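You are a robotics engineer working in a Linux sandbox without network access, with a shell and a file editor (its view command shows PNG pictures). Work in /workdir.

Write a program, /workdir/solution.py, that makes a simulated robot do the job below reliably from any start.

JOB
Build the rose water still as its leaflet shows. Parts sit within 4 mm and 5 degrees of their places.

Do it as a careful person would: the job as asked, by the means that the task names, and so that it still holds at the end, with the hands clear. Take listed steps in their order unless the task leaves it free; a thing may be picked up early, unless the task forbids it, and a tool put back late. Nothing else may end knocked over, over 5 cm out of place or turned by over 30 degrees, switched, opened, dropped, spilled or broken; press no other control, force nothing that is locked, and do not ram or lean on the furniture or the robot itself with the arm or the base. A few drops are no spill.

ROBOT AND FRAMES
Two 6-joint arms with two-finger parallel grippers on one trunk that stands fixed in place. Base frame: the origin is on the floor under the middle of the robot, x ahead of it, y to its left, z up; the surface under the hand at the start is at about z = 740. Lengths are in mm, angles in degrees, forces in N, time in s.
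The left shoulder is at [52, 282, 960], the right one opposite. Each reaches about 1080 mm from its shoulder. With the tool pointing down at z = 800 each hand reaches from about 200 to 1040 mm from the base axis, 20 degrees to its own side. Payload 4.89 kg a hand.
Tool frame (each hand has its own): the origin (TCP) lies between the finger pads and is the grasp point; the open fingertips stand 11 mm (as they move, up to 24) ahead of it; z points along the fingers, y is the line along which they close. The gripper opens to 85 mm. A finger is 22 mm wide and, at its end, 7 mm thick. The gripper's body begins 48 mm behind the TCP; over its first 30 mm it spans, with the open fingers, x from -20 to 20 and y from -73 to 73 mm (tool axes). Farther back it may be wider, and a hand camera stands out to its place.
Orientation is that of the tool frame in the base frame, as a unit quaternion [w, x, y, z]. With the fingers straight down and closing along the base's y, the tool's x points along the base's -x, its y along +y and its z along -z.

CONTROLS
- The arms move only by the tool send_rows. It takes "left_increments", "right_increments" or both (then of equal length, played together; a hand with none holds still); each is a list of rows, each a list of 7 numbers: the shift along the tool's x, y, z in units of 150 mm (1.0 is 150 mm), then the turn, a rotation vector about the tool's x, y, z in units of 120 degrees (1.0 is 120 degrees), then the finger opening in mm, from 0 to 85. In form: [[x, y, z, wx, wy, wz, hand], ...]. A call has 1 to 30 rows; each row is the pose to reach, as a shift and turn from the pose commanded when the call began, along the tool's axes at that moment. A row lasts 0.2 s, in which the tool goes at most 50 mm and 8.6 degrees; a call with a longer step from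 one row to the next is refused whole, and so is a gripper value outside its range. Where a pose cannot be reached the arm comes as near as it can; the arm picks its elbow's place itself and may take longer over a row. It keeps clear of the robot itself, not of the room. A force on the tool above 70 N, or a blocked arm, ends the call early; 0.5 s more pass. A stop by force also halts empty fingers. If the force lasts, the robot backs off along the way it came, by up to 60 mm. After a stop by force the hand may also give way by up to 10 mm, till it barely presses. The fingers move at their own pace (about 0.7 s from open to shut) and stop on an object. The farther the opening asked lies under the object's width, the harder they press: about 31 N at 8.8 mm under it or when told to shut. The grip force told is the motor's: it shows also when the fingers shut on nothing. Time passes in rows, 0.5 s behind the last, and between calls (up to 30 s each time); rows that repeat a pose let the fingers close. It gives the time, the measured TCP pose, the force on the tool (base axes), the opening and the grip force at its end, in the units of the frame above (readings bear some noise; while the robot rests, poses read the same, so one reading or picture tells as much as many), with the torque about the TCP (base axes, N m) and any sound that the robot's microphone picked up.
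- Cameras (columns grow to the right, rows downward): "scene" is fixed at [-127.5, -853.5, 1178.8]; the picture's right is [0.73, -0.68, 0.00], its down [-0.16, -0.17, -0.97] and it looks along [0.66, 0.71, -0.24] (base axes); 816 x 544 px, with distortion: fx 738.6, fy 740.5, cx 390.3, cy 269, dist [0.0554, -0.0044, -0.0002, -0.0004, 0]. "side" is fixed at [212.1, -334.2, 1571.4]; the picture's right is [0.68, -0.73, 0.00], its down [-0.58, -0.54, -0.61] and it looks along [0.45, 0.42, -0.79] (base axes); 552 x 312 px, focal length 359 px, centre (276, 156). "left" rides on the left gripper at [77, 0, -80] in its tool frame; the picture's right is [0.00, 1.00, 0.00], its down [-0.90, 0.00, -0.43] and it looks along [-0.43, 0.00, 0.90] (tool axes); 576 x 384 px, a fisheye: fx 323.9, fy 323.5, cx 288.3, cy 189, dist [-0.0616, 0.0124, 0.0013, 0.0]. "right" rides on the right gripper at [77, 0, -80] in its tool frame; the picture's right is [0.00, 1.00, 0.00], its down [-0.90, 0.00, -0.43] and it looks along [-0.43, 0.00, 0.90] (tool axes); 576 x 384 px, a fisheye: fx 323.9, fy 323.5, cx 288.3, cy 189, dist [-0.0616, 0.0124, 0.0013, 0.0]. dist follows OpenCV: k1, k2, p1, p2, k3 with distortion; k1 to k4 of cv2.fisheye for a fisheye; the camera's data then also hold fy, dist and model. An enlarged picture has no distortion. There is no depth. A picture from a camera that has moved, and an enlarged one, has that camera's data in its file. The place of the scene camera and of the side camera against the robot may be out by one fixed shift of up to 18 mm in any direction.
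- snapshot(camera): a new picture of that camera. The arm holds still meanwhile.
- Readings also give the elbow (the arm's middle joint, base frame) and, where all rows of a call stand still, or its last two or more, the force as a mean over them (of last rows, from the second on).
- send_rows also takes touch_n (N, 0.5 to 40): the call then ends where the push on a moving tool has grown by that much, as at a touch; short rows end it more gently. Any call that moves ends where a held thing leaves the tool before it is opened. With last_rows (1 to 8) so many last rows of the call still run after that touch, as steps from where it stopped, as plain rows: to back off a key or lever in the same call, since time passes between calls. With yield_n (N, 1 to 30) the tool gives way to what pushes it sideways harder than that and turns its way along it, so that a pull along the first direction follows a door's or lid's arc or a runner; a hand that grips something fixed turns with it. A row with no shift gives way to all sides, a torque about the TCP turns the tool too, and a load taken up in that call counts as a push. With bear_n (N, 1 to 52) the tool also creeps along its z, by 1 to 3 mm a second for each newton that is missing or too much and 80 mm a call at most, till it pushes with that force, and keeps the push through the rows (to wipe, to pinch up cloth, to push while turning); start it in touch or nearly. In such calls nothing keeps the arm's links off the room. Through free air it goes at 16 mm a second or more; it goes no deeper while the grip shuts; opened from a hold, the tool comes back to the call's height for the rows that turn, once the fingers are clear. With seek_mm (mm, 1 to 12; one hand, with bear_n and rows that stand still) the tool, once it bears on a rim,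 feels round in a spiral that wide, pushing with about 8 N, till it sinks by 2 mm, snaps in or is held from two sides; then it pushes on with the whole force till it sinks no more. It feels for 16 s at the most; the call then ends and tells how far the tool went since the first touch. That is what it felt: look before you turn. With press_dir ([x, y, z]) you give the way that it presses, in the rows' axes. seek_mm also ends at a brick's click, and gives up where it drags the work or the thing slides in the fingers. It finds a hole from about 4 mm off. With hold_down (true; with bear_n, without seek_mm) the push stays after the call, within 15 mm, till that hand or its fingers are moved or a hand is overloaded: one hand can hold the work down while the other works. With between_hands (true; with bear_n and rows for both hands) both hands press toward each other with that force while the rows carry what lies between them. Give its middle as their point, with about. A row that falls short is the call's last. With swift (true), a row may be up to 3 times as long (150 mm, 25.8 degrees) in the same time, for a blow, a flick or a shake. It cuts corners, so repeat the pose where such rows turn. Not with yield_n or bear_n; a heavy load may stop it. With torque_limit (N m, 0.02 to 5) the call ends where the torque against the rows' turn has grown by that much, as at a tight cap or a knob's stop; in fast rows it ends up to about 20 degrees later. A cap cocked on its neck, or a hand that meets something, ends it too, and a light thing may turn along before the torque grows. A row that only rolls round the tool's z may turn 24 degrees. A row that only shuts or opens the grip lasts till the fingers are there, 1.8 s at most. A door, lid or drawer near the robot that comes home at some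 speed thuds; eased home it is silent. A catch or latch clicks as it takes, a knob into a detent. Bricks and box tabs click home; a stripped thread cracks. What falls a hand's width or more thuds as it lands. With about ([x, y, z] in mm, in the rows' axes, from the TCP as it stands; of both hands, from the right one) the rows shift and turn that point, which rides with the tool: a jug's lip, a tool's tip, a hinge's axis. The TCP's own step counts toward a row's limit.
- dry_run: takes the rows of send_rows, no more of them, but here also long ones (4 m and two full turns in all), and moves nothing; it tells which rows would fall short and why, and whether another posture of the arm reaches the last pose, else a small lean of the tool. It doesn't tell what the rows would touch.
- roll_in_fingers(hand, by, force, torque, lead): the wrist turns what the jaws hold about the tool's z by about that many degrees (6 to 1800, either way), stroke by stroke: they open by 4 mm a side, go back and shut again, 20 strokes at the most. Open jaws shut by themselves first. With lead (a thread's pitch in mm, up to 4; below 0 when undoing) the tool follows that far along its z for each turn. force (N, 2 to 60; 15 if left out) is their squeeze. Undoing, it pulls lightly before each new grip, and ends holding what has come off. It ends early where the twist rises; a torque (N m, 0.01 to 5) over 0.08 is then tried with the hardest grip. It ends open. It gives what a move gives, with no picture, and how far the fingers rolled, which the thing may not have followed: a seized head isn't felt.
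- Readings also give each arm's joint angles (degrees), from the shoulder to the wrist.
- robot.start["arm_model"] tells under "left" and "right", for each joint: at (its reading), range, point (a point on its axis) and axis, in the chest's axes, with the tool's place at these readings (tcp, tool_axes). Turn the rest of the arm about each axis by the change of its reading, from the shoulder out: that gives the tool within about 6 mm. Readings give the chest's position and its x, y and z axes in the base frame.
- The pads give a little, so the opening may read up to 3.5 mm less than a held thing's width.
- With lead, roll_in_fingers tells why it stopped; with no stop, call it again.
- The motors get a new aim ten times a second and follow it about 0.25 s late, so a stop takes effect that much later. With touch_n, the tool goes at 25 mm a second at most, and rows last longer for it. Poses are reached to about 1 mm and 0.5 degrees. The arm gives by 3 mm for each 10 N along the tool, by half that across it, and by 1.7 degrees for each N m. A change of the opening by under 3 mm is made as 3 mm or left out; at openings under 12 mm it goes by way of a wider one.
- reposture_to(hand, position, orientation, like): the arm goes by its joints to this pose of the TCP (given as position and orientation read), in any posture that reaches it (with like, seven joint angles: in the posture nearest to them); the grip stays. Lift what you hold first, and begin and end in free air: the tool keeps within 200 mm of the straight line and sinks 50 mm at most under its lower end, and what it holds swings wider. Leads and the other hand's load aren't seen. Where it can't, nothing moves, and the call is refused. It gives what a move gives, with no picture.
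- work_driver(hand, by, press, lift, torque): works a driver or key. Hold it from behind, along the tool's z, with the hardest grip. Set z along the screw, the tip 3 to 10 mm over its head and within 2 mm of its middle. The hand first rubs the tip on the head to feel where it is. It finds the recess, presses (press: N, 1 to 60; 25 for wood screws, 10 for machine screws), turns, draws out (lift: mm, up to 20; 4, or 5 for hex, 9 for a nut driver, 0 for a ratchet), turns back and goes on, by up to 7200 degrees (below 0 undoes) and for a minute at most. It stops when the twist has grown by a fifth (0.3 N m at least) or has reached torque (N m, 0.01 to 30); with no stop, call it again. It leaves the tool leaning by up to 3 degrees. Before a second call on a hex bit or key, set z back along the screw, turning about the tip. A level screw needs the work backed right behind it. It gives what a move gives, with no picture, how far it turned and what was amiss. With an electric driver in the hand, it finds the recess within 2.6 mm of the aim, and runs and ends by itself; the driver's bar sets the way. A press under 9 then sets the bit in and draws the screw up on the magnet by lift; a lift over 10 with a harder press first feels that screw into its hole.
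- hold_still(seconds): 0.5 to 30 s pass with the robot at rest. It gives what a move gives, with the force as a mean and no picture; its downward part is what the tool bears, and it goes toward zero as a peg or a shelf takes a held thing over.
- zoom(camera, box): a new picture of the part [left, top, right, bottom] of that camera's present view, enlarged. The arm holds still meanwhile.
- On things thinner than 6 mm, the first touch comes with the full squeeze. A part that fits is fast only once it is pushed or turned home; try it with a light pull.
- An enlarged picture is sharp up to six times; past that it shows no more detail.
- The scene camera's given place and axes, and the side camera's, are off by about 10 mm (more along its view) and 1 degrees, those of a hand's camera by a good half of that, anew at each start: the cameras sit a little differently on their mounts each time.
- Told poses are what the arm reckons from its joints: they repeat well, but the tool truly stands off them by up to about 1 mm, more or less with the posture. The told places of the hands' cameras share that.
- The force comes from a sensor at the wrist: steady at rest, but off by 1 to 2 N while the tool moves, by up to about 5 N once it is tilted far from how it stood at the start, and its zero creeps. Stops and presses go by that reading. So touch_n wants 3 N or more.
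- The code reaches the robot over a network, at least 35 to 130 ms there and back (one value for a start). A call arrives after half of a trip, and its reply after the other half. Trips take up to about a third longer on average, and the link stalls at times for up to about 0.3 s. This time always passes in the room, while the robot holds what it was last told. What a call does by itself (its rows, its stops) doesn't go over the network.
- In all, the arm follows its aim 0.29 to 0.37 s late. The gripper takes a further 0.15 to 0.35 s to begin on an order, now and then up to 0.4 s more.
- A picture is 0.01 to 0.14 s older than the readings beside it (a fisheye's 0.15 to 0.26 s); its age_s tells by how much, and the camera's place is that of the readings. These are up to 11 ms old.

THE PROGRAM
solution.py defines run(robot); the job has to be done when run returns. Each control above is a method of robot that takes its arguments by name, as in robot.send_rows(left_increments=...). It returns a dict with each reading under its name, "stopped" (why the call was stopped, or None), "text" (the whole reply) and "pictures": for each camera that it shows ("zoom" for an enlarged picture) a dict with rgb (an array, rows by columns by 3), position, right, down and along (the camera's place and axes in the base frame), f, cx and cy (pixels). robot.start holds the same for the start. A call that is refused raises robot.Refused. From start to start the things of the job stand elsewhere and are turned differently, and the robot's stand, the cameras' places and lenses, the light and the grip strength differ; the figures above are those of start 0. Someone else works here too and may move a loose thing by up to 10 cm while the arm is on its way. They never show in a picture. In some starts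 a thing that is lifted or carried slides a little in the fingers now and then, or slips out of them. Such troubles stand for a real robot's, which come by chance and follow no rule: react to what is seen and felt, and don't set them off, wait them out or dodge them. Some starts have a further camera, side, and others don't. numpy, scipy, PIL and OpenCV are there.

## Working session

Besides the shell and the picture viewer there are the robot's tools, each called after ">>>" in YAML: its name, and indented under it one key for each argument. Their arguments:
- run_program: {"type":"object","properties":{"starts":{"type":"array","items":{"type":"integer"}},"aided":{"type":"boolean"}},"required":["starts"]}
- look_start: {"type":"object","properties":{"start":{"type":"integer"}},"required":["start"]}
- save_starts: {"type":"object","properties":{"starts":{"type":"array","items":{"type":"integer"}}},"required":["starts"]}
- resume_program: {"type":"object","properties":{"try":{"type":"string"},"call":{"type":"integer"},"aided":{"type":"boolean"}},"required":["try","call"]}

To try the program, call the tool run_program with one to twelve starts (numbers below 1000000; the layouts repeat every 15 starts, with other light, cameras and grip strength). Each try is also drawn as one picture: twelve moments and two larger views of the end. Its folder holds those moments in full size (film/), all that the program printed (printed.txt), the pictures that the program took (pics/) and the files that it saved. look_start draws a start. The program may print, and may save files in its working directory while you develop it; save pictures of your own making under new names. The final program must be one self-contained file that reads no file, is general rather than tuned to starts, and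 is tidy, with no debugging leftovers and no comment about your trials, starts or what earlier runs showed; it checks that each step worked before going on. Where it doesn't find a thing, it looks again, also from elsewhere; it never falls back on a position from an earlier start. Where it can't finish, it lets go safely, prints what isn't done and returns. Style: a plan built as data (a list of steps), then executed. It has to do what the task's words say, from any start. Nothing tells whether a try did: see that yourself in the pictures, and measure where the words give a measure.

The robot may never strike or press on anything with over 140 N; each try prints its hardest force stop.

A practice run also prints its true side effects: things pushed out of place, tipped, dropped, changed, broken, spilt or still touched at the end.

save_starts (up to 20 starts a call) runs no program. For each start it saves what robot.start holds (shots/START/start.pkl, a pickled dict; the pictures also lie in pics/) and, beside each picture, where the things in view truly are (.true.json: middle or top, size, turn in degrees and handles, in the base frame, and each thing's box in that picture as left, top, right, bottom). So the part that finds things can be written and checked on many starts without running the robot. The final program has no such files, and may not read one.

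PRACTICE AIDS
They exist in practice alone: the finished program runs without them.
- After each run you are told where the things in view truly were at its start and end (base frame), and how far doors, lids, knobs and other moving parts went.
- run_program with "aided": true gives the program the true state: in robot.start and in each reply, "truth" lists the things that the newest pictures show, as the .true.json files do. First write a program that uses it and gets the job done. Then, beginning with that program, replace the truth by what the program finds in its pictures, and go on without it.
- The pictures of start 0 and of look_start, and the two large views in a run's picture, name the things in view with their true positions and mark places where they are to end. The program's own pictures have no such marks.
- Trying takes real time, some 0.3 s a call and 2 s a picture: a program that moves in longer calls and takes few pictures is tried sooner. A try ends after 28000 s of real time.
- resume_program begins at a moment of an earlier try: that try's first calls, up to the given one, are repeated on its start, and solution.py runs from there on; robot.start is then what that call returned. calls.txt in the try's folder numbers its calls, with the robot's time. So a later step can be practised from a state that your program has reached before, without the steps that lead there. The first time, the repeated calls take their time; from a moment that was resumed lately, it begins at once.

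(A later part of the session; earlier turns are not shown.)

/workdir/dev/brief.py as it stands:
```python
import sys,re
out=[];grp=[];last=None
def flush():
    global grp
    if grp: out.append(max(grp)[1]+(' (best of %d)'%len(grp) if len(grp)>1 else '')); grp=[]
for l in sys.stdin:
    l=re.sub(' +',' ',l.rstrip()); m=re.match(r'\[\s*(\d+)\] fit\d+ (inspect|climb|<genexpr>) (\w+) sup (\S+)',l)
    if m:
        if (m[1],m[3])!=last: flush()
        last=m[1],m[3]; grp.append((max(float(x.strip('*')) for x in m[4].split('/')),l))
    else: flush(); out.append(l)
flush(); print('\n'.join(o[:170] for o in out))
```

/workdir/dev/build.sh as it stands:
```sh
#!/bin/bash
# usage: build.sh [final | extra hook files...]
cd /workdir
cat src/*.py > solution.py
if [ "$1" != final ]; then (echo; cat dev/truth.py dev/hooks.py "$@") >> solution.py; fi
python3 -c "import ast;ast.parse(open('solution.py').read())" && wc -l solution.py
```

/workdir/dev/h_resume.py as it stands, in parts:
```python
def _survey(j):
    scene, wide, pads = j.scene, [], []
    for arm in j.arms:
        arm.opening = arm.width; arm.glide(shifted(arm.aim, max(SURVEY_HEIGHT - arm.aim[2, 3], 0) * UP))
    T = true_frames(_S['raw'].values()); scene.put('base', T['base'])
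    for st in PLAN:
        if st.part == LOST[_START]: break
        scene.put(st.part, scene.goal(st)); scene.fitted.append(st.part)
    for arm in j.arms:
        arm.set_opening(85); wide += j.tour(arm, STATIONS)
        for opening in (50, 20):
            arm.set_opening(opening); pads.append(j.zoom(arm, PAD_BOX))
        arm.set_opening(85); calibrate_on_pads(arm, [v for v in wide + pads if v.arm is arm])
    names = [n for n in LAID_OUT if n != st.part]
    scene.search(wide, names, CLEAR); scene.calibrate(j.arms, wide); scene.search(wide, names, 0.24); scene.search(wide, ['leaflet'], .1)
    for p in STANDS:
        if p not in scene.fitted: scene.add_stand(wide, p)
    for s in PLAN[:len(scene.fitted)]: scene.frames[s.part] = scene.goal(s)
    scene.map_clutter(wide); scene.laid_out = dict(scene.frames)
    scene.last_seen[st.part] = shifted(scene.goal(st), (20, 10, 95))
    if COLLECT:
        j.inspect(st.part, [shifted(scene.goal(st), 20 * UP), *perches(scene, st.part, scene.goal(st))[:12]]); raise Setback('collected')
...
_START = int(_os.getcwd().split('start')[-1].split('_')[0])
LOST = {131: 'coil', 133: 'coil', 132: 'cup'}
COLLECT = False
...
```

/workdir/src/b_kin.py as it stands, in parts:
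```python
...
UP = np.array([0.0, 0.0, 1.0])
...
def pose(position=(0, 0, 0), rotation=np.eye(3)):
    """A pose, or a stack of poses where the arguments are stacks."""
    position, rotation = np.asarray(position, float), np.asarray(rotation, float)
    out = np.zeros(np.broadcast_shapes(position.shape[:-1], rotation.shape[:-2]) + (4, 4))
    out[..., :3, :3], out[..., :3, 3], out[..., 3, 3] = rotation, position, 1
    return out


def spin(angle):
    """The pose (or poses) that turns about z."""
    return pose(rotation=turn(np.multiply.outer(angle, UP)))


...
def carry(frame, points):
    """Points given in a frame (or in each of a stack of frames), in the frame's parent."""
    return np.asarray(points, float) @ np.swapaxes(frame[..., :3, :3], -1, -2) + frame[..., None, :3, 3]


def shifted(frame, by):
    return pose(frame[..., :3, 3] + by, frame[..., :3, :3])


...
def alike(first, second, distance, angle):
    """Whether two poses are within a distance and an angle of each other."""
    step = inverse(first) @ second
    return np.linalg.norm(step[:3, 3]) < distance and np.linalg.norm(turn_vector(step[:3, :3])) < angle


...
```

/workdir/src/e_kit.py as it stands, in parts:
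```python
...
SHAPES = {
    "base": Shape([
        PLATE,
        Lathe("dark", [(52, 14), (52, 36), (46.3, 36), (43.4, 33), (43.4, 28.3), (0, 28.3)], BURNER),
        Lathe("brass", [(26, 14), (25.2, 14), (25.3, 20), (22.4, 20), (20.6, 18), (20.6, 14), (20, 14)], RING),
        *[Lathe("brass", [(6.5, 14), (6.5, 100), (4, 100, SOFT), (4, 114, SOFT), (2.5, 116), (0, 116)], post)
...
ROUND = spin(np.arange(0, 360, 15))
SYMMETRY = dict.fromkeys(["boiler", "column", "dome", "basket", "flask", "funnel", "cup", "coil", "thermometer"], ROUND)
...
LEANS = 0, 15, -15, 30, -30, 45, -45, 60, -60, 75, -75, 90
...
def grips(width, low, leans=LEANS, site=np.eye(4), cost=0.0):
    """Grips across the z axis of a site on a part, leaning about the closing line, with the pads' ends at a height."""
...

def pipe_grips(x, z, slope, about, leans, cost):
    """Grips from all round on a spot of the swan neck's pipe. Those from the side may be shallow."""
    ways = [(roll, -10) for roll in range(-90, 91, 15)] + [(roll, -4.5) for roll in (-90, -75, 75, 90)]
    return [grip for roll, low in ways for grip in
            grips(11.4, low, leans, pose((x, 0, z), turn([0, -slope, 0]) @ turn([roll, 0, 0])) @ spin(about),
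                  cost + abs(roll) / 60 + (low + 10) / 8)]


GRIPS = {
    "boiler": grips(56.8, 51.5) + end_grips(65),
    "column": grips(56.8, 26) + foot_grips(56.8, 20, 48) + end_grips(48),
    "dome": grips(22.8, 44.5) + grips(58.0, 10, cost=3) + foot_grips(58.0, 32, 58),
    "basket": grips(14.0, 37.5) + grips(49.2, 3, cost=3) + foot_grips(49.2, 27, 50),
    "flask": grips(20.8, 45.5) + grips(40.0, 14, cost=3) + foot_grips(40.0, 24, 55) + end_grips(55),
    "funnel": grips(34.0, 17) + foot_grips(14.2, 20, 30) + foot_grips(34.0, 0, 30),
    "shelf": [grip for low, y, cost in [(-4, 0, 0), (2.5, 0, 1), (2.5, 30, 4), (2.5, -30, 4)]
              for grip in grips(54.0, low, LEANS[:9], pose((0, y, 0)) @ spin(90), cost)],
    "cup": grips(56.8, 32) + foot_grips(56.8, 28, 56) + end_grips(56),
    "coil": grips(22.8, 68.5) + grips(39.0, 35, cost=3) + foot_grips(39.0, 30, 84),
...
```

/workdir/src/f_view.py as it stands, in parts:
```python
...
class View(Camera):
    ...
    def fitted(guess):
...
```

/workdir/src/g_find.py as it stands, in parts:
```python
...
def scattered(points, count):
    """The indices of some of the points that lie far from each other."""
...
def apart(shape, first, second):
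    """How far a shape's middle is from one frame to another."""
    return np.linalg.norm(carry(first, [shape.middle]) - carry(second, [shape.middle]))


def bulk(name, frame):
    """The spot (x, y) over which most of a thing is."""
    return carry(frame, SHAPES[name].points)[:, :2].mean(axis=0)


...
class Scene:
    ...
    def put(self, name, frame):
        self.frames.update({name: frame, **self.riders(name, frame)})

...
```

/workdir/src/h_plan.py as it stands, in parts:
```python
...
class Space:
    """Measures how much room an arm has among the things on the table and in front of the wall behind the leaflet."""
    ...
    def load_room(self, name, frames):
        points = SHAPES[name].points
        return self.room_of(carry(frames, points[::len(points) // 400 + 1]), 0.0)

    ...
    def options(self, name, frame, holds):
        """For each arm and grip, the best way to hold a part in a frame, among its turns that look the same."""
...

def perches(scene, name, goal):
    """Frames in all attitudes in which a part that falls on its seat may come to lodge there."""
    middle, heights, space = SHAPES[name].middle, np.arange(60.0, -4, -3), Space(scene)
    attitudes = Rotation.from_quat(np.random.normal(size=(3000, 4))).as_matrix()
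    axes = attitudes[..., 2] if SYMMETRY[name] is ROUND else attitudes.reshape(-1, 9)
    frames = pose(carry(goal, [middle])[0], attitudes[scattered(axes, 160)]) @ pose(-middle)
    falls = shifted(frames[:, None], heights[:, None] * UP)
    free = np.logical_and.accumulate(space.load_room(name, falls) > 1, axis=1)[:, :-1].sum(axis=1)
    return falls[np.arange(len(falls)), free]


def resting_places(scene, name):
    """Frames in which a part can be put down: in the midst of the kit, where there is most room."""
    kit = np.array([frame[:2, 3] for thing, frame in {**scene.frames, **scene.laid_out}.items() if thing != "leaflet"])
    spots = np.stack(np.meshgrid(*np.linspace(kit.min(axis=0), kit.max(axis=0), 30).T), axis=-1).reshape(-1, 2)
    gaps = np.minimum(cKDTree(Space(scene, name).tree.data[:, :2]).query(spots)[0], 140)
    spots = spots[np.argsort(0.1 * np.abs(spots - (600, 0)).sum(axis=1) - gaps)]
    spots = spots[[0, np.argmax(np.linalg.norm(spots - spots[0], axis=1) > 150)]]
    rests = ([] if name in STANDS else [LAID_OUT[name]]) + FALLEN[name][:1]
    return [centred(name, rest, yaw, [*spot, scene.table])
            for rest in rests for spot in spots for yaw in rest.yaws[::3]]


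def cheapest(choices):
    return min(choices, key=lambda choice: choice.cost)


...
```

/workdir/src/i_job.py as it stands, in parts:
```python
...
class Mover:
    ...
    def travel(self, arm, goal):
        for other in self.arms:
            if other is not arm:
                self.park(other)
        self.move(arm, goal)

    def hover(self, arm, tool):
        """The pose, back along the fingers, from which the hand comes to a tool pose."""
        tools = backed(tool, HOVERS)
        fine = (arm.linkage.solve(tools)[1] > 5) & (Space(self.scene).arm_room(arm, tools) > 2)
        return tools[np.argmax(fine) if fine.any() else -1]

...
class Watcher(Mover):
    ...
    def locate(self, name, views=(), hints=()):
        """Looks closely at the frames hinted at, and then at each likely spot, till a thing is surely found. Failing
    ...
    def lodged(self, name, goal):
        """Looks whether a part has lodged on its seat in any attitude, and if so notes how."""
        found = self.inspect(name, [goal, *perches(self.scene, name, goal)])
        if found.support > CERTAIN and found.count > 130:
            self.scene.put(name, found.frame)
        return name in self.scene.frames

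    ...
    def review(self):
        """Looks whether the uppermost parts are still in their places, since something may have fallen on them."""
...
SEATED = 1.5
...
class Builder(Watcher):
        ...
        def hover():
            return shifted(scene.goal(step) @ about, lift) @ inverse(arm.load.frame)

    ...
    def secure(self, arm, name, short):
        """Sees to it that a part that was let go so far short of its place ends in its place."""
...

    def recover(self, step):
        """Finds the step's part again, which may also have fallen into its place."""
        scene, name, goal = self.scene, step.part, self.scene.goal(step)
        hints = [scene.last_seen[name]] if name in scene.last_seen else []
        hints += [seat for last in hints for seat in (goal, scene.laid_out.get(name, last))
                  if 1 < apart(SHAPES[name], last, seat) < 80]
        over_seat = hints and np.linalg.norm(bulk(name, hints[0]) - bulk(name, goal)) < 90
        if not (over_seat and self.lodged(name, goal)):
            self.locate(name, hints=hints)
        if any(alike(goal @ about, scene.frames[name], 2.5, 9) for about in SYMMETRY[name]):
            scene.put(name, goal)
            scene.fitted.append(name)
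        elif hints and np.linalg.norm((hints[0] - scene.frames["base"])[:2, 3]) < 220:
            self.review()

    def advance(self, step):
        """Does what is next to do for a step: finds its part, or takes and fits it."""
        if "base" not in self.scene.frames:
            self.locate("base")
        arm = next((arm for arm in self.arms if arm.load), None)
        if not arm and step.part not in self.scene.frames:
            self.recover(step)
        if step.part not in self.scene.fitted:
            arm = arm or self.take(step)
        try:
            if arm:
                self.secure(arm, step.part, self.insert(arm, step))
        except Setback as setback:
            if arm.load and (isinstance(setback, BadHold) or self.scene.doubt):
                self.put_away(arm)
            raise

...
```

```bash
cd /workdir; python3 dev/brief.py < runs/033_start148/log.txt | grep -A42 "FORCED DROP" | cut -c1-190
```

```text
[ 444] FORCED DROP shelf [689.5 3.7 906.8] tilt 32
[ 446] >>> Setback: the shelf slipped out of the fingers.
[ 466] PERCH037 shelf sup 0.28 n315 from goal [ 7.1 -10.7 49.4] tilt 112 err [ 40.4 84.5 148. ]
[ 466] LOCATE shelf call 196
[ 515] fit040 climb shelf sup 0.14*/0.13 n329 d[ 0.3 -0.2 -3.1] a1.4 err [-30.2 68.9 156.5] tilt 24 (best of 3)
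[ 539] finds041 shelf 5 views 0.64@721,-70/179 0.64@721,-70/179 0.64@721,-70/179 0.64@721,-70/0 0.64@721,-70/179 truth [722.0, -70.0, 744.0] 180
[ 555] fit089 climb shelf sup 0.73*/0.73 n307 d[ 0. -0.1 0. ] a0.4 err [-0.4 -0.3 -0.6] tilt 0 (best of 48)
[ 555] LOCATED shelf err [-0.4 -0.2 -0.7] tilt 0 z 1 true tilt 180
[ 580] fit091 climb funnel sup 0.63*/0.63 n257 d[0. 0. 0.] a0.1 err [0.5 0.2 0.3] tilt 0 (best of 2)
[ 591] fit093 climb dome sup 0.66*/0.66 n303 d[-0.1 0. 0. ] a0.2 err [0.4 0.2 0.3] tilt 0 (best of 2)
[ 591] PICK shelf right cost 8.8 tilt 30 call 238 real 643
[ 614] fit094 sight_part shelf sup 0.81*/0.82 n148 d[ 0.9 -0.1 -0.9] a0.1 err [ 0.5 -0.3 -1.5] tilt 0
[ 626] >>> Setback: the hand met something by the shelf.
[ 626] LOCATE shelf call 249
[ 637] fit096 climb shelf sup 0.75*/0.75 n307 d[ 0. -0. 0.] a0.3 err [-0.6 -0.3 -0.5] tilt 0 (best of 2)
[ 637] LOCATED shelf err [-0.6 -0.3 -0.5] tilt 0 z 1 true tilt 180
[ 656] fit098 climb funnel sup 0.67*/0.67 n258 d[-0.1 0. 0. ] a0.3 err [0.2 0.6 0.4] tilt 0 (best of 2)
[ 667] fit100 climb dome sup 0.63*/0.63 n304 d[-0. -0. 0.] a0.1 err [0.2 0.3 0.4] tilt 0 (best of 2)
[ 667] PICK shelf right cost 8.2 tilt 30 call 271 real 701
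[ 689] fit101 sight_part shelf sup 0.81*/0.81 n148 d[ 1.2 -0.2 -1. ] a0.1 err [ 0.6 -0.5 -1.5] tilt 0
[ 701] >>> Setback: the hand met something by the shelf.
[ 701] LOCATE shelf call 281
[ 712] fit103 climb shelf sup 0.76*/0.76 n307 d[ 0. -0. 0.] a0.3 err [-0.6 -0.5 -0.5] tilt 0 (best of 2)
[ 712] LOCATED shelf err [-0.6 -0.5 -0.5] tilt 0 z 1 true tilt 180
[ 733] fit105 climb funnel sup 0.76*/0.76 n260 d[-0. 0. 0.] a0.1 err [0.4 0.3 0.4] tilt 0 (best of 2)
[ 745] fit107 climb dome sup 0.65*/0.65 n304 d[ 0. -0. 0.] a0.1 err [0.3 0.2 0.3] tilt 0 (best of 2)
[ 745] PICK shelf right cost 11.2 tilt 17 call 305 real 761
[ 768] fit108 sight_part shelf sup 0.82*/0.82 n148 d[ 0.5 0.1 -0.8] a0.1 err [-0.1 -0.4 -1.3] tilt 0
[ 780] >>> Setback: the hand met something by the shelf.
[ 780] LOCATE shelf call 315
[ 790] fit110 climb shelf sup 0.76*/0.76 n307 d[ 0. -0. 0.] a0.3 err [-0.6 -0.6 -0.6] tilt 0 (best of 2)
[ 790] LOCATED shelf err [-0.6 -0.6 -0.6] tilt 0 z 1 true tilt 180
[ 808] fit112 climb funnel sup 0.76*/0.77 n258 d[-0. 0. 0.] a0.1 err [0.4 0.4 0.3] tilt 0 (best of 2)
[ 820] fit114 climb dome sup 0.61*/0.61 n304 d[-0.1 -0.1 0.1] a0.2 err [0.2 0.2 0.5] tilt 0 (best of 2)
[ 820] PICK shelf right cost 9.2 tilt 2 call 337 real 812
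[ 836] fit115 sight_part shelf sup 0.74*/0.74 n148 d[ 0.5 0. -0.6] a0.0 err [-0.1 -0.5 -1.2] tilt 0
[ 847] >>> Setback: the hand met something by the shelf.
[ 847] LOCATE shelf call 347
[ 856] fit117 climb shelf sup 0.75*/0.75 n307 d[ 0. -0. 0.] a0.3 err [-0.6 -0.4 -0.4] tilt 0 (best of 2)
[ 856] LOCATED shelf err [-0.7 -0.4 -0.4] tilt 0 z 1 true tilt 180
[ 875] fit119 climb funnel sup 0.74*/0.74 n258 d[-0. 0. 0.] a0.0 err [0.4 0.3 0.4] tilt 0 (best of 2)
[ 886] fit121 climb dome sup 0.60*/0.59 n304 d[0.1 0. 0.1] a0.2 err [0.5 0.3 0.2] tilt 0 (best of 2)
[ 886] PICK shelf left cost 9.6 tilt 12 call 368 real 857
```

```bash
cd /workdir && grep surveyed runs/033_*/log.txt runs/029_*/log.txt | cut -c1-100; sed -n 60,113p src/c_arm.py; sed -n 244,250p runs/033_start148/calls.txt | cut -c1-400; grep -n "def fingertip" -B3 -A48 src/d_shapes.py; ls runs/033_start148 | grep -v "^fit"
```

```text
runs/033_start143/log.txt:[  82] surveyed: table 739.4 missing [] clutter 8964 /workdir/runs/033_sta
runs/033_start144/log.txt:[ 126] surveyed: table 739.0 missing [] clutter 10402 /workdir/runs/033_st
runs/033_start145/log.txt:[ 177] surveyed: table 739.8 missing [] clutter 6514 /workdir/runs/033_sta
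runs/033_start146/log.txt:[  81] surveyed: table 739.1 missing [] clutter 9315 /workdir/runs/033_sta
runs/033_start147/log.txt:[  81] surveyed: table 738.9 missing [] clutter 9337 /workdir/runs/033_sta
runs/033_start148/log.txt:[  84] surveyed: table 738.6 missing [] clutter 9142 /workdir/runs/033_sta
runs/033_start149/log.txt:[  83] surveyed: table 739.1 missing [] clutter 6557 /workdir/runs/033_sta
runs/033_start150/log.txt:[ 128] surveyed: table 739.4 missing [] clutter 8297 /workdir/runs/033_sta
runs/029_start140/log.txt:[ 118] surveyed: table 739.1 missing [] clutter 7084 /workdir/runs/029_sta
runs/029_start141/log.txt:[  84] surveyed: table 739.8 missing [] clutter 6575 /workdir/runs/029_sta
runs/029_start142/log.txt:[  80] surveyed: table 739.0 missing [] clutter 11560 /workdir/runs/029_st
        tools = np.concatenate([self.aim[None], tools])
        steps = inverse(tools[:-1]) @ tools[1:]
        cost = np.maximum(np.linalg.norm(steps[:, :3, 3], axis=1) / pace[0],
                          np.linalg.norm(turn_vector(steps[:, :3, :3]), axis=1) / pace[1])
        done = np.concatenate([[0], np.cumsum(cost + 1e-6)])
        calls = int(np.ceil(done[-1] / 22))
        for call in range(calls):
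            speeds = next(s for s in map(self.ramp, itertools.count(1)) if s.sum() >= done[-1] / calls)
            at = np.interp((call + np.cumsum(speeds) / speeds.sum()) * done[-1] / calls, done, np.arange(len(done)))
            index = np.minimum(at.astype(int), len(steps) - 1)
            share = (at - index)[:, None]
            part = pose(share * steps[index, :3, 3], turn(share * turn_vector(steps[index, :3, :3])))
            if not self.send(tools[index] @ part):
                return False
        return True

    @staticmethod
    def ramp(count):
        rows = np.arange(count)
        return np.minimum(0.3 * (1 + np.minimum(rows, rows[::-1])), 1)

    def glide(self, tool, pace=STEADY):
        return self.follow(sweep(self.aim, tool), pace)

    def feel(self, tool, step=4.0, force=4.0, start=None):
        """Goes straight to a pose but stops at a touch; tells whether it got there."""
        tools = sweep(self.aim if start is None else start, tool, step, 2.0)
        return all(self.play(tools[i:i + 28], 1, touch_n=force) for i in range(0, len(tools), 28))

    def press(self, height, force):
        """Pushes straight down, ever harder, till the TCP is at a height or the force is reached, and lets off."""
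        idle = self.force
        while self.tool[2, 3] > height and (self.force - idle)[2] < force and self.tool[2, 3] - self.aim[2, 3] < force:
            give = np.clip(0.12 * (self.force - idle), -1, 1)
            if not self.play(shifted(self.aim, (give[0], give[1], -2.0))[None], 1):
                break
        self.let_off()

    def seek(self, force, reach):
        """Feels round for a hole while it pushes straight down."""
        self.play(self.aim[None], 2, bear_n=force, seek_mm=reach, press_dir=(-self.aim[2, :3]).tolist())
        self.rest()

    def let_off(self):
        """Takes the aim back to where the hand stands."""
        lead = self.tool[:3, 3] - self.aim[:3, 3]
        if np.linalg.norm(lead) > 1:
            self.play(sweep(self.aim, shifted(self.aim, lead), 6.0), 1)

    def set_opening(self, opening):
        opening = float(np.clip(opening, 0, 85))
        if opening != self.opening:
            self.opening = opening
            self.play(self.aim[None], 3)
244 613.0 s send_rows
245 614.2 s hold_still
246 614.4 s zoom
247 615.9 s send_rows
248 622.1 s send_rows
249 625.8 s send_rows
250 627.2 s send_rows
162-
163-# ---------------------------------------------------------------------------------------------------- the hand
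164-
165:def fingertip(opening):
166-    """How far the fingertips stand ahead of the TCP."""
167-    return np.sqrt(57.5 ** 2 - (opening / 2 - 5.7) ** 2) - 33
168-
169-
170-def link(start, end, half_width, radius, frame):
171-    """A bar of the finger mechanism between two points (y, z)."""
172-    start, end = np.array([0, *start]), np.array([0, *end])
173-    return Slab("dark", (-radius, -half_width, -radius), (radius, half_width, np.linalg.norm(end - start) + radius),
174-                frame @ frame_from(start, end - start, [1, 0, 0]), edged=False)
175-
176-
177-@functools.lru_cache(maxsize=64)
178-def gripper(opening):
179-    """The fingers and the palm in the tool frame. Only the pads show edges."""
180-    gap, tip = opening / 2, fingertip(opening)
181-    crank = np.array([55, -63.5]) + np.array([7, -23.5]) * opening / 85
182-    solids = [Slab("dark", (-30, -38, -95), (30, 38, -64), edged=False)]
183-    for side in spin(0), spin(180):
184-        solids += [Slab("dark", (-11, gap, tip - 37.5), (11, gap + 7, tip), side, rounding=5.0),
185-                   Slab("dark", (-8, gap + 1, tip - 42), (8, gap + 13.5, tip - 6), side, edged=False),
186-                   link((gap + 7.5, tip - 44.5), (gap + 25.5, tip - 51), 14, 6.5, side),
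187-                   link((13.2, -77.5), (gap + 7.5, tip - 44.5), 19.5, 6.0, side),
188-                   link((gap + 25.5, tip - 51), crank, 14, 6.5, side),
189-                   link((31, -93), crank, 14, 7.0, side)]
190-    return Shape(solids, spacing=20.0)
191-
192-
193-CAMERA = np.array([77.0, 0.0, -80.0])
194-WRIST_BALLS = [(0, 0, -105, 44), (0, 0, -135, 44), (0, 0, -165, 44), (0, 0, -200, 48), (0, 0, -242, 55),
195-               (0, 0, -275, 50), (81, 0, -89, 25), (58, 0, -105, 18)]
196-LINK_RADIUS = 68.0
197-
198-
199-@functools.lru_cache(maxsize=64)
200-def hand_balls(opening):
201-    return np.vstack([solid.balls() for solid in gripper(opening).solids] + [WRIST_BALLS])
calls.txt
film
film.png
log.pkl
log.txt
pics
printed.txt
solution.py
```

```bash
cd /workdir && python3 dev/brief.py < runs/033_start147/log.txt | grep -A34 "FORCED DROP coil" | cut -c1-170; echo; python3 dev/brief.py < runs/033_start146/log.txt | grep -A14 "FORCED DROP basket" | cut -c1-170; echo;  python3 dev/brief.py < runs/033_start150/log.txt | grep -B8 -A8 "did not meet" | cut -c1-170
```

```text
[ 728] FORCED DROP coil [857.6 22.6 891.9] tilt 0
[ 730] >>> Setback: the coil slipped out of the fingers.
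[ 754] PERCH101 coil sup 0.73 n199 from goal [-0.3 0.6 13.6] tilt 2 err [ 0.1 0.5 -0.5]
[ 787] fit103 climb dome sup 0.71*/0.71 n309 d[-0. -0.1 0. ] a0.2 err [ 0. 0.2 -0.1] tilt 0 (best of 2)
[ 798] fit105 climb cup sup 0.83*/0.83 n299 d[ 0. -0. 0.] a0.1 err [-0.3 -0.3 -0.1] tilt 0 (best of 2)
[ 798] PICK coil left cost 0.4 tilt 16 call 332 real 847
[ 806] fit106 sight_part coil sup 0.78*/0.78 n106 d[-0.5 0.4 0.4] a0.0 err [-0.4 0.9 -0.1] tilt 2
[ 814] fit107 sight_part coil sup 0.71*/0.69 n97 d[ 0.1 -0.3 0.2] a0.0 err [-0.3 0.6 -0.3] tilt 2
[ 819] held width 22.9 force [ 0.2 -0.6 -2.7]
[ 822] fit108 sight_load coil sup 0.64*/0.65/0.66/0.66 n95 d[-0.5 0.4 -0.5] a0.3 err [-0.5 0.3 -0.1] tilt 1
[ 822] fit109 sight_seats base sup 0.25*/0.25 n195 d[-0.6 -0.2 -0.3] a0.0 err [ 0.4 -0.2 -0.4] tilt 0
[ 822] LOCATE base call 345
[ 853] finds110 base 5 views 0.20@849,88/0 0.08@867,-45/0 0.07@850,88/0 0.04@858,20/0 0.04@863,-27/0 truth [849.0, 89.0, 798.0] 0
[ 865] fit142 inspect base sup 0.28/0.41* n2217 d[-0.4 0.3 1. ] a12.7 err [1. 0.2 0.9] tilt 0 (best of 38)
[ 865] LOCATED base err [1. 0.2 0.9] tilt 0 z 3 true tilt 0
[ 865] >>> Setback: the still was not where it had been seen.
[ 900] fit149 sight_load coil sup 0.66*/0.68/0.68/0.68 n96 d[-0.7 0.1 -1.5] a0.1 err [-1.3 0.8 0.3] tilt 0
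[ 900] fit150 sight_seats base sup 0.27*/0.27 n194 d[-0.7 -0.1 -1.2] a0.0 err [ 0.3 0. -0.3] tilt 0
[ 900] LOCATE base call 366
[ 930] finds151 base 5 views 0.18@849,88/0 0.06@850,89/0 0.03@822,85/0 0.03@870,1/0 0.03@838,127/0 truth [849.0, 89.0, 798.0] 0
[ 942] fit182 inspect base sup 0.13/0.40* n2209 d[-0.4 0.2 0.7] a12.7 err [1. 0.2 0.7] tilt 0 (best of 37)
[ 942] LOCATED base err [1. 0.2 0.7] tilt 0 z 3 true tilt 0
[ 942] >>> Setback: the still was not where it had been seen.
[ 978] fit189 sight_load coil sup 0.58/0.64*/0.65/0.63 n97 d[-1.5 0.4 -0.5] a2.7 err [-0.7 1. 0.7] tilt 2
[ 978] fit190 sight_seats base sup 0.26*/0.28 n190 d[-1.2 -0.2 -0.4] a0.2 err [-0.2 -0. 0.3] tilt 0
[ 978] LOCATE base call 388
[1008] finds191 base 5 views 0.20@849,88/0 0.06@850,88/0 0.05@830,96/0 0.04@840,155/0 0.03@864,-18/0 truth [849.0, 89.0, 798.0] 0
[1021] fit223 inspect base sup 0.28/0.39* n2210 d[-0.5 0.3 1. ] a12.7 err [0.8 0.4 0.9] tilt 0 (best of 38)
[1021] LOCATED base err [0.9 0.3 0.9] tilt 0 z 3 true tilt 0
[1021] PUT DOWN call 407
[1059] fit230 sight_load coil sup 0.31/0.76*/0.78/0.43 n92 d[-0.1 -0.6 -6.3] a10.3 err [ 0.3 -0.5 0.5] tilt 80
[1062] lower: 15.9 above, force [-1.4 0.4 -2.3] call 414
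[1068] >>> Setback: the still was not where it had been seen.
[1068] LOCATE coil call 416
[1080] fit234 climb coil sup 0.54*/0.54 n219 d[-0. 0. -0.] a0.0 err [ 1.2 -0.1 -1.2] tilt 95 (best of 4)

[ 929] FORCED DROP basket [870.5 163.4 899.5] tilt 0
[ 931] >>> Setback: the basket slipped out of the fingers.
[ 943] PERCH263 basket sup 0.41 n132 from goal [-3.3 -2.5 12.3] tilt 173 err [-25.1 -12.6 -25.6]
[ 943] LOCATE basket call 371
[ 974] fit265 climb basket sup 0.16*/0.14 n361 d[ 0. -0. -0.] a1.9 err [ 0.9 0.7 26.3] tilt 2 (best of 2)
[ 986] fit266 inspect basket sup 0.26*/0.22 n230 d[-5.3 -1.7 -0.4] a0.0 err [-27. -11.8 -38.3] tilt 0 (best of 2)
[1010] finds268 basket 6 views 0.19@804,770/101 0.18@747,100/121 0.18@806,680/111 0.16@794,692/76 0.15@821,713/26 truth [871.0, 164.0, 898.0] 0
[1024] fit308 climb basket sup 0.10*/0.09 n190 d[0.2 0.3 0.6] a1.2 err [-119.3 -64.2 -139. ] tilt 124 (best of 42)
[1042] fit352 climb basket sup 0.13*/0.13 n357 d[0. 0. 0.] a0.1 err [ -66.8 595.7 -135.2] tilt 87 (best of 44)
[1061] fit394 climb basket sup 0.27*/0.29 n246 d[-0.2 -0.2 0. ] a0.7 err [ -87.8 -16.2 -135.9] tilt 74 (best of 43)
[1097] finds398 basket 12 views 0.18@1229,-504/76 0.18@804,704/5 0.17@945,-495/106 0.16@765,104/117 0.15@1236,-495/98 truth [871.0, 164.0, 898.0] 0
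[1120] fit442 climb basket sup 0.27*/0.23 n222 d[ 0.7 -0.4 0.1] a0.4 err [ -85.6 -70.8 -143.4] tilt 105 (best of 47)
[1140] fit489 climb basket sup 0.20*/0.09 n278 d[ 0. -0.1 0. ] a0.0 err [ -59. 543.5 -135.1] tilt 92 (best of 49)
[1176] finds495 basket 19 views 0.20@1046,734/110 0.16@818,730/94 0.15@807,709/6 0.15@1026,716/101 0.14@802,711/160 truth [871.0, 164.0, 898.0] 0
[1196] fit538 climb basket sup 0.34*/0.30 n257 d[-0. 0. -0.] a0.0 err [ 173.2 577.5 -106.4] tilt 112 (best of 46)

[ 498] fit047 sight_part cup sup 0.79*/0.79 n171 d[-0. 0.1 0.6] a0.0 err [-0.3 0.3 0.1] tilt 0
[ 502] held width 56.8 force [-0.1 -0.4 -0.5]
[ 510] fit048 sight_load cup sup 0.75*/0.75/0.76/0.75 n165 d[0.9 0. 0.5] a0.6 err [0.2 0.4 0.2] tilt 1
[ 510] fit049 sight_seats base sup 0.53*/0.52 n485 d[ 0.3 -1.2 0. ] a0.0 err [ 0.4 -0.3 0.4] tilt 0
[ 510] fit050 sight_seats shelf sup 0.64* n123 d[ 0.1 -0.1 -0.3] a0.0 err [-0.1 0.1 -0.9] tilt 0
[ 516] lower: 6.2 above, force [-0.5 -0.7 1.4] call 228
[ 522] STOPPED send_rows stopped in row 3 (left hand): it sank and bears again, or is held from two sides; the comm call 229
[ 523] SEEK [-3.5 -0.1 1.1] [-0.4 -0.1 2. ] time: 522.1 left_position: [758.1, 34.3, 899.3] left_orientation: [0.004, 0.113, 0.994, -0.002] left_contact_force: [-0.6, -0.
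[ 525] >>> Setback: the cup did not meet its seat as it should.
[ 530] fit051 sight_load cup sup 0.34/0.77*/0.77/0.78 n166 d[ 0.4 -0.1 -5.8] a1.8 err [-0.6 0.1 0.3] tilt 2
[ 530] fit052 sight_seats base sup 0.54*/0.54 n467 d[-0.4 -0. 0.1] a0.2 err [-0. -0.4 0.5] tilt 0
[ 530] fit053 sight_seats shelf sup 0.63* n120 d[-0.3 -0.3 -0.3] a0.0 err [ 0. -0.2 -0.9] tilt 0
[ 534] fit054 sight_load cup sup 0.73*/0.73/0.74/0.73 n165 d[ 0.2 -0.3 0.3] a0.2 err [-0.3 -0.2 -0.2] tilt 0
[ 534] fit055 sight_seats base sup 0.54*/0.54 n287 d[ 0.1 -0. 0. ] a0.1 err [ 0.1 -0.4 0.4] tilt 0
[ 534] fit056 sight_seats shelf sup 0.57* n101 d[ 0. -0. -0.1] a0.0 err [ 0.2 -0.2 -0.7] tilt 0
[ 540] lower: 0.3 above, force [-0.1 -0.3 1.4] call 240
[ 546] fit057 sight_fitted cup sup 0.76*/0.77 n169 d[0.6 0.1 1. ] a0.1 err [-0.2 -0.1 0.7] tilt 0
```

```bash
cd /workdir && python3 dev/brief.py < runs/033_start147/log.txt | grep -A40 "fit234" | cut -c1-170; python3 -c "
import cv2,numpy as np
ims=[cv2.resize(cv2.imread('runs/033_start147/'+f),(500,500)) for f in ('fit109_base.jpg','fit150_base.jpg')]
cv2.imwrite('pics/a.png',np.hstack(ims))"; grep -h "sight_seats base" runs/029_*/log.txt runs/033_*/log.txt | sed 's/.*sup \([0-9.]*\).* n\([0-9]*\).*/\1 \2/' | sort -n | head -14 | tr '\n' ';'
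```

```text
[1080] fit234 climb coil sup 0.54*/0.54 n219 d[-0. 0. -0.] a0.0 err [ 1.2 -0.1 -1.2] tilt 95 (best of 4)
[1080] LOCATED coil err [ 1.2 -0.1 -1.2] tilt 95 z 3 true tilt 97
[1080] PICK coil left cost 4.1 tilt 44 call 423 real 1310
[1106] fit235 sight_part coil sup 0.74*/0.75 n107 d[-0.3 -0.5 -0.1] a0.0 err [ 0.9 -0.6 -1.3] tilt 95
[1115] fit236 sight_part coil sup 0.77*/0.75 n105 d[-0.4 -0.1 -0.3] a0.4 err [ 0.5 -0.7 -1.5] tilt 95
[1120] held width 22.9 force [-0.7 -1. -2. ]
[1133] fit237 sight_load coil sup 0.53/0.72*/0.72/0.70 n88 d[ 1.3 0.2 -0.9] a4.0 err [-11.7 -7.6 -2.5] tilt 4
[1133] fit238 sight_seats base sup 0.37*/0.37 n508 d[ 0.4 -0.4 -1.3] a0.1 err [ 1.3 -0.1 -0.4] tilt 0
[1133] fit239 sight_seats cup sup 0.05* n156 d[ 0.2 -0.4 -0.1] a0.0 err [ 35.1 39.3 -37.9] tilt 0
[1136] fit240 sight_load coil sup 0.65/0.74*/0.74/0.71 n85 d[ 1. 0.6 -0.7] a1.0 err [-10.8 -6.2 -1.6] tilt 1
[1136] fit241 sight_seats base sup 0.39*/0.39 n535 d[-0. -0.1 -1.1] a0.0 err [ 1.3 -0.1 -0.2] tilt 0
[1136] fit242 sight_seats cup sup 0.04* n163 d[ 0.3 -0.1 0.1] a0.0 err [ 36.1 41.5 -37.6] tilt 0
[1145] lower: 17.6 above, force [-0.6 -0.4 0.7] call 442
[1154] press 17.7:3(0) 17.4:10(2) 17.0:14(3) 15.3:17(4)
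[1177] PUSHED coil 15.7 -> -4.3
[1178] fit243 sight_fitted coil sup 0.06/0.14* n107 d[ 1. -1. 1.5] a7.5 err [-20.2 -23.4 -16.6] tilt 8
[1194] fit250 climb coil sup 0.32*/0.31 n186 d[ 0.1 -0. -0.1] a0.2 err [ 2.6 -16.4 -7. ] tilt 12 (best of 7)
[1194] >>> Setback: the coil is not in its place.
[1207] PERCH251 coil sup 0.68 n216 from goal [21.2 22.8 17.7] tilt 8 err [-0. 0.4 -0.4]
[1239] fit253 climb dome sup 0.73*/0.72 n311 d[-0. -0.1 0. ] a0.2 err [-0. 0.4 0.1] tilt 0 (best of 2)
[1251] fit255 climb cup sup 0.07*/0.09 n223 d[ 1.1 0.6 -1.7] a8.1 err [-20.4 -19.7 -7.8] tilt 8 (best of 2)
[1251] >>> Setback: the cup is not in its place.
[1265] PERCH256 cup sup 0.21 n227 from goal [-11.4 16.8 61.4] tilt 136 err [-35.6 -6.6 55.6]
[1265] LOCATE cup call 492
[1295] fit258 climb cup sup 0.07*/0.10 n225 d[-0.2 -0.9 0.2] a5.3 err [-17.8 -26.5 -5.3] tilt 5 (best of 2)
[1312] finds259 cup 5 views 0.08@952,-53/153 0.06@909,18/153 0.04@937,-41/15 0.04@941,7/114 0.04@921,-14/79 truth [883.0, 45.0, 875.0] 9
[1331] fit281 climb cup sup 0.18*/0.14 n247 d[-0. 0. 0.2] a0.2 err [ 78.6 -95.7 -105.7] tilt 90 (best of 25)
[1368] finds285 cup 11 views 0.12@683,736/69 0.11@682,751/79 0.07@687,775/66 0.05@682,749/105 0.04@686,731/0 truth [883.0, 45.0, 875.0] 9
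[1382] fit311 climb cup sup 0.08*/0.08 n286 d[ 2.2 -0.5 1. ] a4.0 err [-195.6 698.7 -106.1] tilt 93 (best of 26)
[1396] fit336 climb cup sup 0.06*/0.09 n244 d[3.4 1.8 3.2] a1.8 err [-178.2 737.4 -105.1] tilt 90 (best of 25)
[1428] finds337 cup 17 views 0.09@684,788/90 0.06@684,758/13 0.04@686,731/0 0.04@685,726/0 0.02@657,730/90 truth [883.0, 45.0, 875.0] 9
[1447] fit362 climb cup sup 0.11*/0.10 n395 d[-0.2 0.1 -0.2] a0.4 err [-181.5 750. -106.2] tilt 100 (best of 26)
[1481] finds364 cup 21 views 0.02@685,727/100 0.02@690,726/123 0.02@672,721/40 0.02@686,728/150 0.02@676,719/134 truth [883.0, 45.0, 875.0] 9
[1520] finds365 cup 21 views 0.15@895,40/84 0.13@890,43/13 0.12@905,34/132 0.11@912,44/47 0.09@906,41/126 truth [883.0, 45.0, 875.0] 9
[1543] fit391 climb cup sup 0.53*/0.55 n174 d[ 0. -0.2 1.7] a0.2 err [ 9.8 -6.1 -92.1] tilt 90 (best of 31)
[1543] LOCATED cup err [ 9.8 -5.9 -93.8] tilt 90 z 14 true tilt 9
[1558] fit399 climb dome sup 0.75*/0.73 n301 d[ 0. 0. -0.] a0.0 err [ 0. 0.1 -0.4] tilt 0 (best of 3)
[1570] fit402 climb shelf sup 0.50*/0.49 n194 d[ 0. -0. 0.] a0.1 err [ 0.5 -0.3 -0.2] tilt 8 (best of 3)
[1570] >>> Setback: the cup cannot be reached.
[1589] PERCH403 cup sup 0.20 n277 from goal [ 2.8 11.1 59.4] tilt 45 err [-21.4 -12.2 53.6]
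[1589] LOCATE cup call 640
0.25 195;0.26 190;0.27 194;0.37 508;0.38 419;0.39 400;0.39 535;0.41 430;0.42 444;0.43 259;0.43 268;0.43 270;0.43 282;0.43 292;
```

View /workdir/pics/a.png

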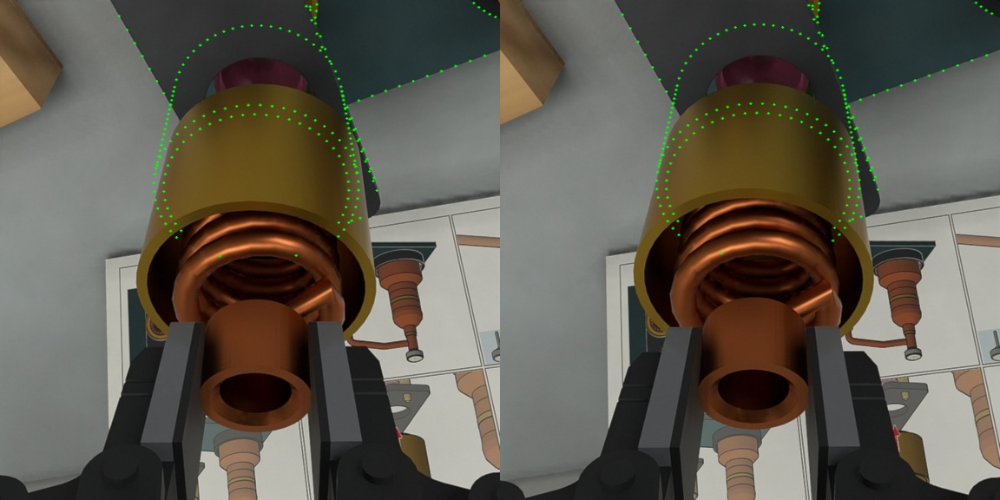

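```bash
cd /workdir && python3 - <<'EOF'
p='src/i_job.py'; s=open(p).read()
old=s[s.index("    def recover(self, step):"):s.index("    def advance")]
new='''    def adopt(self, step):
        """Takes a part that has fallen into its seat as fitted and sees it home. Tells whether it is in its seat."""
        scene, name, goal = self.scene, step.part, self.scene.goal(step)
        frame = scene.frames[name]
        short = min(apart(SHAPES[name], frame, goal), 0 if scene.doubt else step.depth - 4)
        if not any(alike(shifted(goal @ about, short * UP), frame, 2.5, 9) for about in SYMMETRY[name]):
            return False
        if short > 2 * SEATED:
            best = cheapest(Space(scene, name).options(name, frame, itertools.product(self.arms, GRIPS[name][:10])))
            self.travel(best.arm, self.hover(best.arm, frame @ best.turn @ best.grip.tool))
        scene.put(name, goal)
        scene.fitted.append(name)
        if short > 2 * SEATED:
            self.secure(best.arm, name, short)
        return True

    def recover(self, step):
        """Finds the step's part again, which may also have fallen on or into its seat."""
        scene, name, goal = self.scene, step.part, self.scene.goal(step)
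        hints = [scene.last_seen[name]] if name in scene.last_seen else []
        hints += [seat for last in hints for seat in (goal, scene.laid_out.get(name, last))
                  if 1 < apart(SHAPES[name], last, seat) < 80]
        over_seat = hints and np.linalg.norm(bulk(name, hints[0]) - bulk(name, goal)) < 90
        if not (over_seat and self.lodged(name, goal)):
            self.locate(name, hints=hints)
        if not self.adopt(step) and hints and np.linalg.norm((hints[0] - scene.frames["base"])[:2, 3]) < 220:
            self.review()

'''
s=s.replace(old,new); open(p,'w').write(s)
p='src/h_plan.py'; s=open(p).read()
old=s[s.index("def perches"):s.index("def resting_places")]
new='''def perches(scene, name, goal):
    """Frames in which a part that was lost over its seat may lodge: straight below, or on the seat in any attitude."""
    middle, heights, last = SHAPES[name].middle, np.arange(60.0, -4, -3), scene.last_seen[name]
    attitudes = Rotation.from_quat(np.random.normal(size=(3000, 4))).as_matrix()
    axes = attitudes[..., 2] if SYMMETRY[name] is ROUND else attitudes.reshape(-1, 9)
    frames = pose(carry(goal, [middle])[0], attitudes[scattered(axes, 160)]) @ pose(-middle)
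    frames[0] = shifted(last, (goal - last)[2, 3] * UP)
    falls = shifted(frames[:, None], heights[:, None] * UP)
    free = np.logical_and.accumulate(Space(scene).load_room(name, falls) > 1, axis=1)[:, :-1].sum(axis=1)
    return falls[np.arange(len(falls)), free]


'''
s=s.replace(old,new); open(p,'w').write(s)
p='src/e_kit.py'; s=open(p).read()
old=s[s.index('    "shelf": [grip for low'):s.index('    "cup": grips')]
s=s.replace(old,'    "shelf": shelf_grips(),\n')
s=s.replace('''def pipe_grips(''','''def shelf_grips():
    """Grips across the shelf, and with one finger in its hole for when it lies too close to something."""
    ways = [(54.0, -4, (0, 0), 90, 0), (54.0, 2.5, (0, 0), 90, 1)]
    for side in 1, -1:
        ways += [(54.0, 2.5, (0, 30 * side), 90, 4), (11.5, 2.5, (21 * side, 0), 90, 3),
                 (44.5, 2.5, (0, 37.5 * side), 0, 3)]
    return [grip for width, low, spot, yaw, cost in ways
            for grip in grips(width, low, LEANS[:9], pose((*spot, 0)) @ spin(yaw), cost)]


def pipe_grips(''')
open(p,'w').write(s)
EOF
grep -n " 7[23][0-9]\.[0-9] s" runs/033_start147/calls.txt | head; grep "LOCATE shelf" runs/033_start149/log.txt | head -1;  python3 dev/brief.py < runs/033_start149/log.txt | grep "FORCED\|LOCATED\|PERCH\|>>>" | head -22 | cut -c1-150; grep -n "def alike" -A5 src/b_kin.py
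```

```text
306:306 721.5 s send_rows
307:307 723.8 s send_rows
308:308 728.2 s send_rows
309:309 730.3 s send_rows
310:310 737.4 s send_rows
311:311 738.6 s hold_still
312:312 739.9 s send_rows
[1035] LOCATE shelf call 412
[ 323] FORCED DROP basket [903.8 17. 913.4] tilt 26
[ 325] >>> Setback: the basket slipped out of the fingers.
[ 371] LOCATED basket err [ 0.5 0.8 -0.1] tilt 60 z 15 true tilt 60
[ 454] >>> Setback: the basket is not where it was seen.
[ 480] PERCH084 basket sup 0.47 n82 from goal [ 3.1 -5.5 0.1] tilt 148 err [-25.3 -79.3 73.2]
[ 526] LOCATED basket err [0.5 0.8 0. ] tilt 60 z 15 true tilt 60
[ 604] >>> Setback: the basket is not where it was seen.
[ 626] PERCH094 basket sup 0.46 n130 from goal [-0.5 2.2 6. ] tilt 174 err [-28.9 -71.6 79.1]
[ 665] LOCATED basket err [0.5 0.9 0.1] tilt 60 z 15 true tilt 60
[ 736] >>> Setback: the basket is not where it was seen.
[ 762] PERCH104 basket sup 0.46 n126 from goal [-4.8 -3.5 2.7] tilt 154 err [-33.2 -77.3 75.8]
[ 804] LOCATED basket err [0.5 0.6 0. ] tilt 60 z 15 true tilt 60
[1010] FORCED DROP shelf [912.2 10.3 929.2] tilt 28
[1012] >>> Setback: the shelf slipped out of the fingers.
[1035] PERCH126 shelf sup 0.26 n318 from goal [-11.7 8.6 35.1] tilt 87 err [-18. 57.9 117.2]
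[1099] LOCATED shelf err [-0.2 0.5 0.1] tilt 7 z 15 true tilt 7
[1133] >>> Setback: the shelf cannot be reached.
[1156] PERCH164 shelf sup 0.27 n326 from goal [ 1.6 -16.2 26.6] tilt 90 err [ -4.7 33. 108.7]
[1188] LOCATED shelf err [-0.2 0.5 0.1] tilt 7 z 15 true tilt 7
[1219] >>> Setback: the shelf cannot be reached.
[1245] PERCH171 shelf sup 0.24 n266 from goal [-1.5 5.4 18.3] tilt 94 err [ -7.7 54.6 100.4]
[1277] LOCATED shelf err [-0.3 0.5 0.3] tilt 7 z 15 true tilt 7
59:def alike(first, second, distance, angle):
60-    """Whether two poses are within a distance and an angle of each other."""
61-    step = inverse(first) @ second
62-    return np.linalg.norm(step[:3, 3]) < distance and np.linalg.norm(turn_vector(step[:3, :3])) < angle
63-
64-
```

```bash
cd /workdir && python3 - <<'EOF'
p='src/i_job.py'; s=open(p).read()
s=s.replace('''        short = min(apart(SHAPES[name], frame, goal), 0 if scene.doubt else step.depth - 4)
        if not any(alike(shifted(goal @ about, short * UP), frame, 2.5, 9) for about in SYMMETRY[name]):
''','''        short = apart(SHAPES[name], frame, goal)
        entered = shifted(goal, min(short, 0 if scene.doubt else step.depth - 4) * UP)
        if not any(alike(entered @ about, frame, 2.5, 9) for about in SYMMETRY[name]):
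''').replace("found.count > 130","found.count > 150")
open(p,'w').write(s)
p='dev/h_resume.py'; s=open(p).read()
s=s.replace("scene.last_seen[st.part] = shifted(scene.goal(st), (20, 10, 95))","scene.last_seen[st.part] = pose(LAST[_START], scene.goal(st)[:3, :3])")
s=s.replace("LOST = {131: 'coil', 133: 'coil', 132: 'cup'}","LOST = {146: 'basket', 147: 'coil', 148: 'shelf', 149: 'shelf'}\nLAST = {146: (870.5, 163.4, 899.5), 147: (857.6, 22.6, 891.9), 148: (689.5, 3.7, 906.8), 149: (912.2, 10.3, 929.2)}")
open(p,'w').write(s)
EOF
dev/build.sh dev/h_resume.py
```

```text
2228 solution.py
```

>>> resume_program:
  try: "033_start147"
  call: 312
  aided: true

```text
start 147: the program ran to its end; ended at 1260 s after 264 calls; force stops 0; side effects: none; picture: runs/034_start147/film.png
truly, at the start (base frame, mm): still base middle [849.0, 89.0, 798.0], turned -83.0 degrees; boiler middle [783.0, 372.0, 772.0], turned 14.0 degrees; column middle [678.0, 177.0, 764.0], turned -70.0 degrees; petal basket middle [544.0, 221.0, 765.0], turned 105.0 degrees; dome middle [686.0, 519.0, 769.0], turned 18.0 degrees; flask middle [572.0, -88.0, 767.0], turned -53.0 degrees; funnel middle [657.0, -32.0, 755.0], turned -57.0 degrees; cooler shelf middle [654.0, -225.0, 756.0], turned -93.0 degrees; cooler cup middle [962.0, -268.0, 768.0], turned -35.0 degrees; cooling coil middle [851.0, -114.0, 804.0], turned -81.0 degrees; thermometer middle [808.0, -280.0, 750.0], turned 118.0 degrees; swan neck middle [932.0, 401.0, 798.0], turned -92.0 degrees; shelf rest middle [654.0, -225.0, 746.0], turned -93.0 degrees; coil block middle [855.0, -142.0, 761.0], turned -81.0 degrees; neck block middle [931.0, 386.0, 765.0], turned -92.0 degrees; drive gear middle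 [765.0, 645.0, 774.0], turned -90.0 degrees
truly, at the end (base frame, mm): still base middle [849.0, 89.0, 798.0], turned -83.0 degrees; boiler middle [842.0, 150.0, 800.0], turned -2.0 degrees; column middle [842.0, 149.0, 849.0], turned -165.0 degrees; petal basket middle [842.0, 149.0, 861.0], turned 102.0 degrees; dome middle [843.0, 149.0, 894.0], turned -12.0 degrees; flask middle [859.0, 22.0, 781.0], turned -36.0 degrees; funnel middle [859.0, 22.0, 812.0], turned -42.0 degrees; cooler shelf middle [858.0, 21.0, 844.0], turned -83.0 degrees; cooler cup middle [857.0, 21.0, 869.0], turned -19.0 degrees; cooling coil middle [858.0, 21.0, 874.0], turned -82.0 degrees; thermometer middle [843.0, 150.0, 950.0], turned 135.0 degrees; swan neck middle [851.0, 86.0, 932.0], turned -83.0 degrees; tray middle [670.0, -685.0, 754.0], turned -90.0 degrees; end cap middle [690.0, 715.0, 747.0], turned -90.0 degrees; bush middle [690.0, 770.0, 744.0], turned -90.0 degrees
Setback: the neck does not go home.
The still is built.
```

>>> resume_program:
  try: "033_start148"
  call: 196
  aided: true

```text
start 148: the program ran to its end; ended at 1886 s after 604 calls; force stops 0; side effects: none; picture: runs/035_start148/film.png
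truly, at the start (base frame, mm): still base middle [755.0, 93.0, 798.0], turned -90.0 degrees; boiler middle [588.0, 490.0, 772.0], turned -84.0 degrees; column middle [531.0, 188.0, 764.0], turned -13.0 degrees; petal basket middle [635.0, 324.0, 765.0], turned -64.0 degrees; dome middle [867.0, 217.0, 769.0], turned 179.0 degrees; flask middle [637.0, -59.0, 767.0], turned 75.0 degrees; funnel middle [563.0, -102.0, 755.0], turned -172.0 degrees; cooler shelf middle [590.0, -251.0, 756.0], turned -97.0 degrees; cooler cup middle [740.0, -327.0, 768.0], turned -147.0 degrees; cooling coil middle [830.0, -145.0, 804.0], turned -101.0 degrees; thermometer middle [564.0, -35.0, 750.0], turned -136.0 degrees; swan neck middle [791.0, 394.0, 798.0], turned -61.0 degrees; neck block middle [798.0, 381.0, 765.0], turned -61.0 degrees; shelf rest middle [590.0, -251.0, 746.0], turned -97.0 degrees; coil block middle [825.0, -173.0, 761.0], turned -101.0 degrees; drive gear middle [715.0, 645.0, 774.0], turned -90.0 degrees
truly, at the end (base frame, mm): still base middle [753.0, 92.0, 798.0], turned -91.0 degrees; boiler middle [755.0, 154.0, 800.0], turned -115.0 degrees; column middle [755.0, 154.0, 849.0], turned -11.0 degrees; petal basket middle [755.0, 154.0, 861.0], turned -80.0 degrees; dome middle [755.0, 154.0, 894.0], turned 163.0 degrees; flask middle [753.0, 25.0, 781.0], turned 70.0 degrees; funnel middle [753.0, 24.0, 812.0], turned -158.0 degrees; cooler shelf middle [751.0, 24.0, 844.0], turned 89.0 degrees; cooler cup middle [582.0, 96.0, 768.0], turned -150.0 degrees; cooling coil middle [830.0, -145.0, 804.0], turned -101.0 degrees; thermometer middle [564.0, -35.0, 750.0], turned -136.0 degrees; swan neck middle [791.0, 394.0, 798.0], turned -61.0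 degrees; tray middle [620.0, -685.0, 754.0], turned -90.0 degrees; drive gear middle [715.0, 645.0, 774.0], turned -90.0 degrees
Setback: the shelf slipped out of the fingers.
Setback: the cup did not meet its seat as it should.
Setback: the cup did not meet its seat as it should.
Setback: the cup did not meet its seat as it should.
Setback: the cup did not meet its seat as it should.
Setback: the cup did not meet its seat as it should.
Setback: the cup slipped out of the fingers.
Setback: the cup slipped out of the fingers.
Setback: the cup did not meet its seat as it should.
Setback: the cup did not meet its seat as it should.
Setback: the cup did not meet its seat as it should.
Setback: the cup did not meet its seat as it should.
Setback: the cup did not meet its seat as it should.
Cannot go on: the cup could not be fitted.
Not fitted: cup, coil, neck, thermometer.
```

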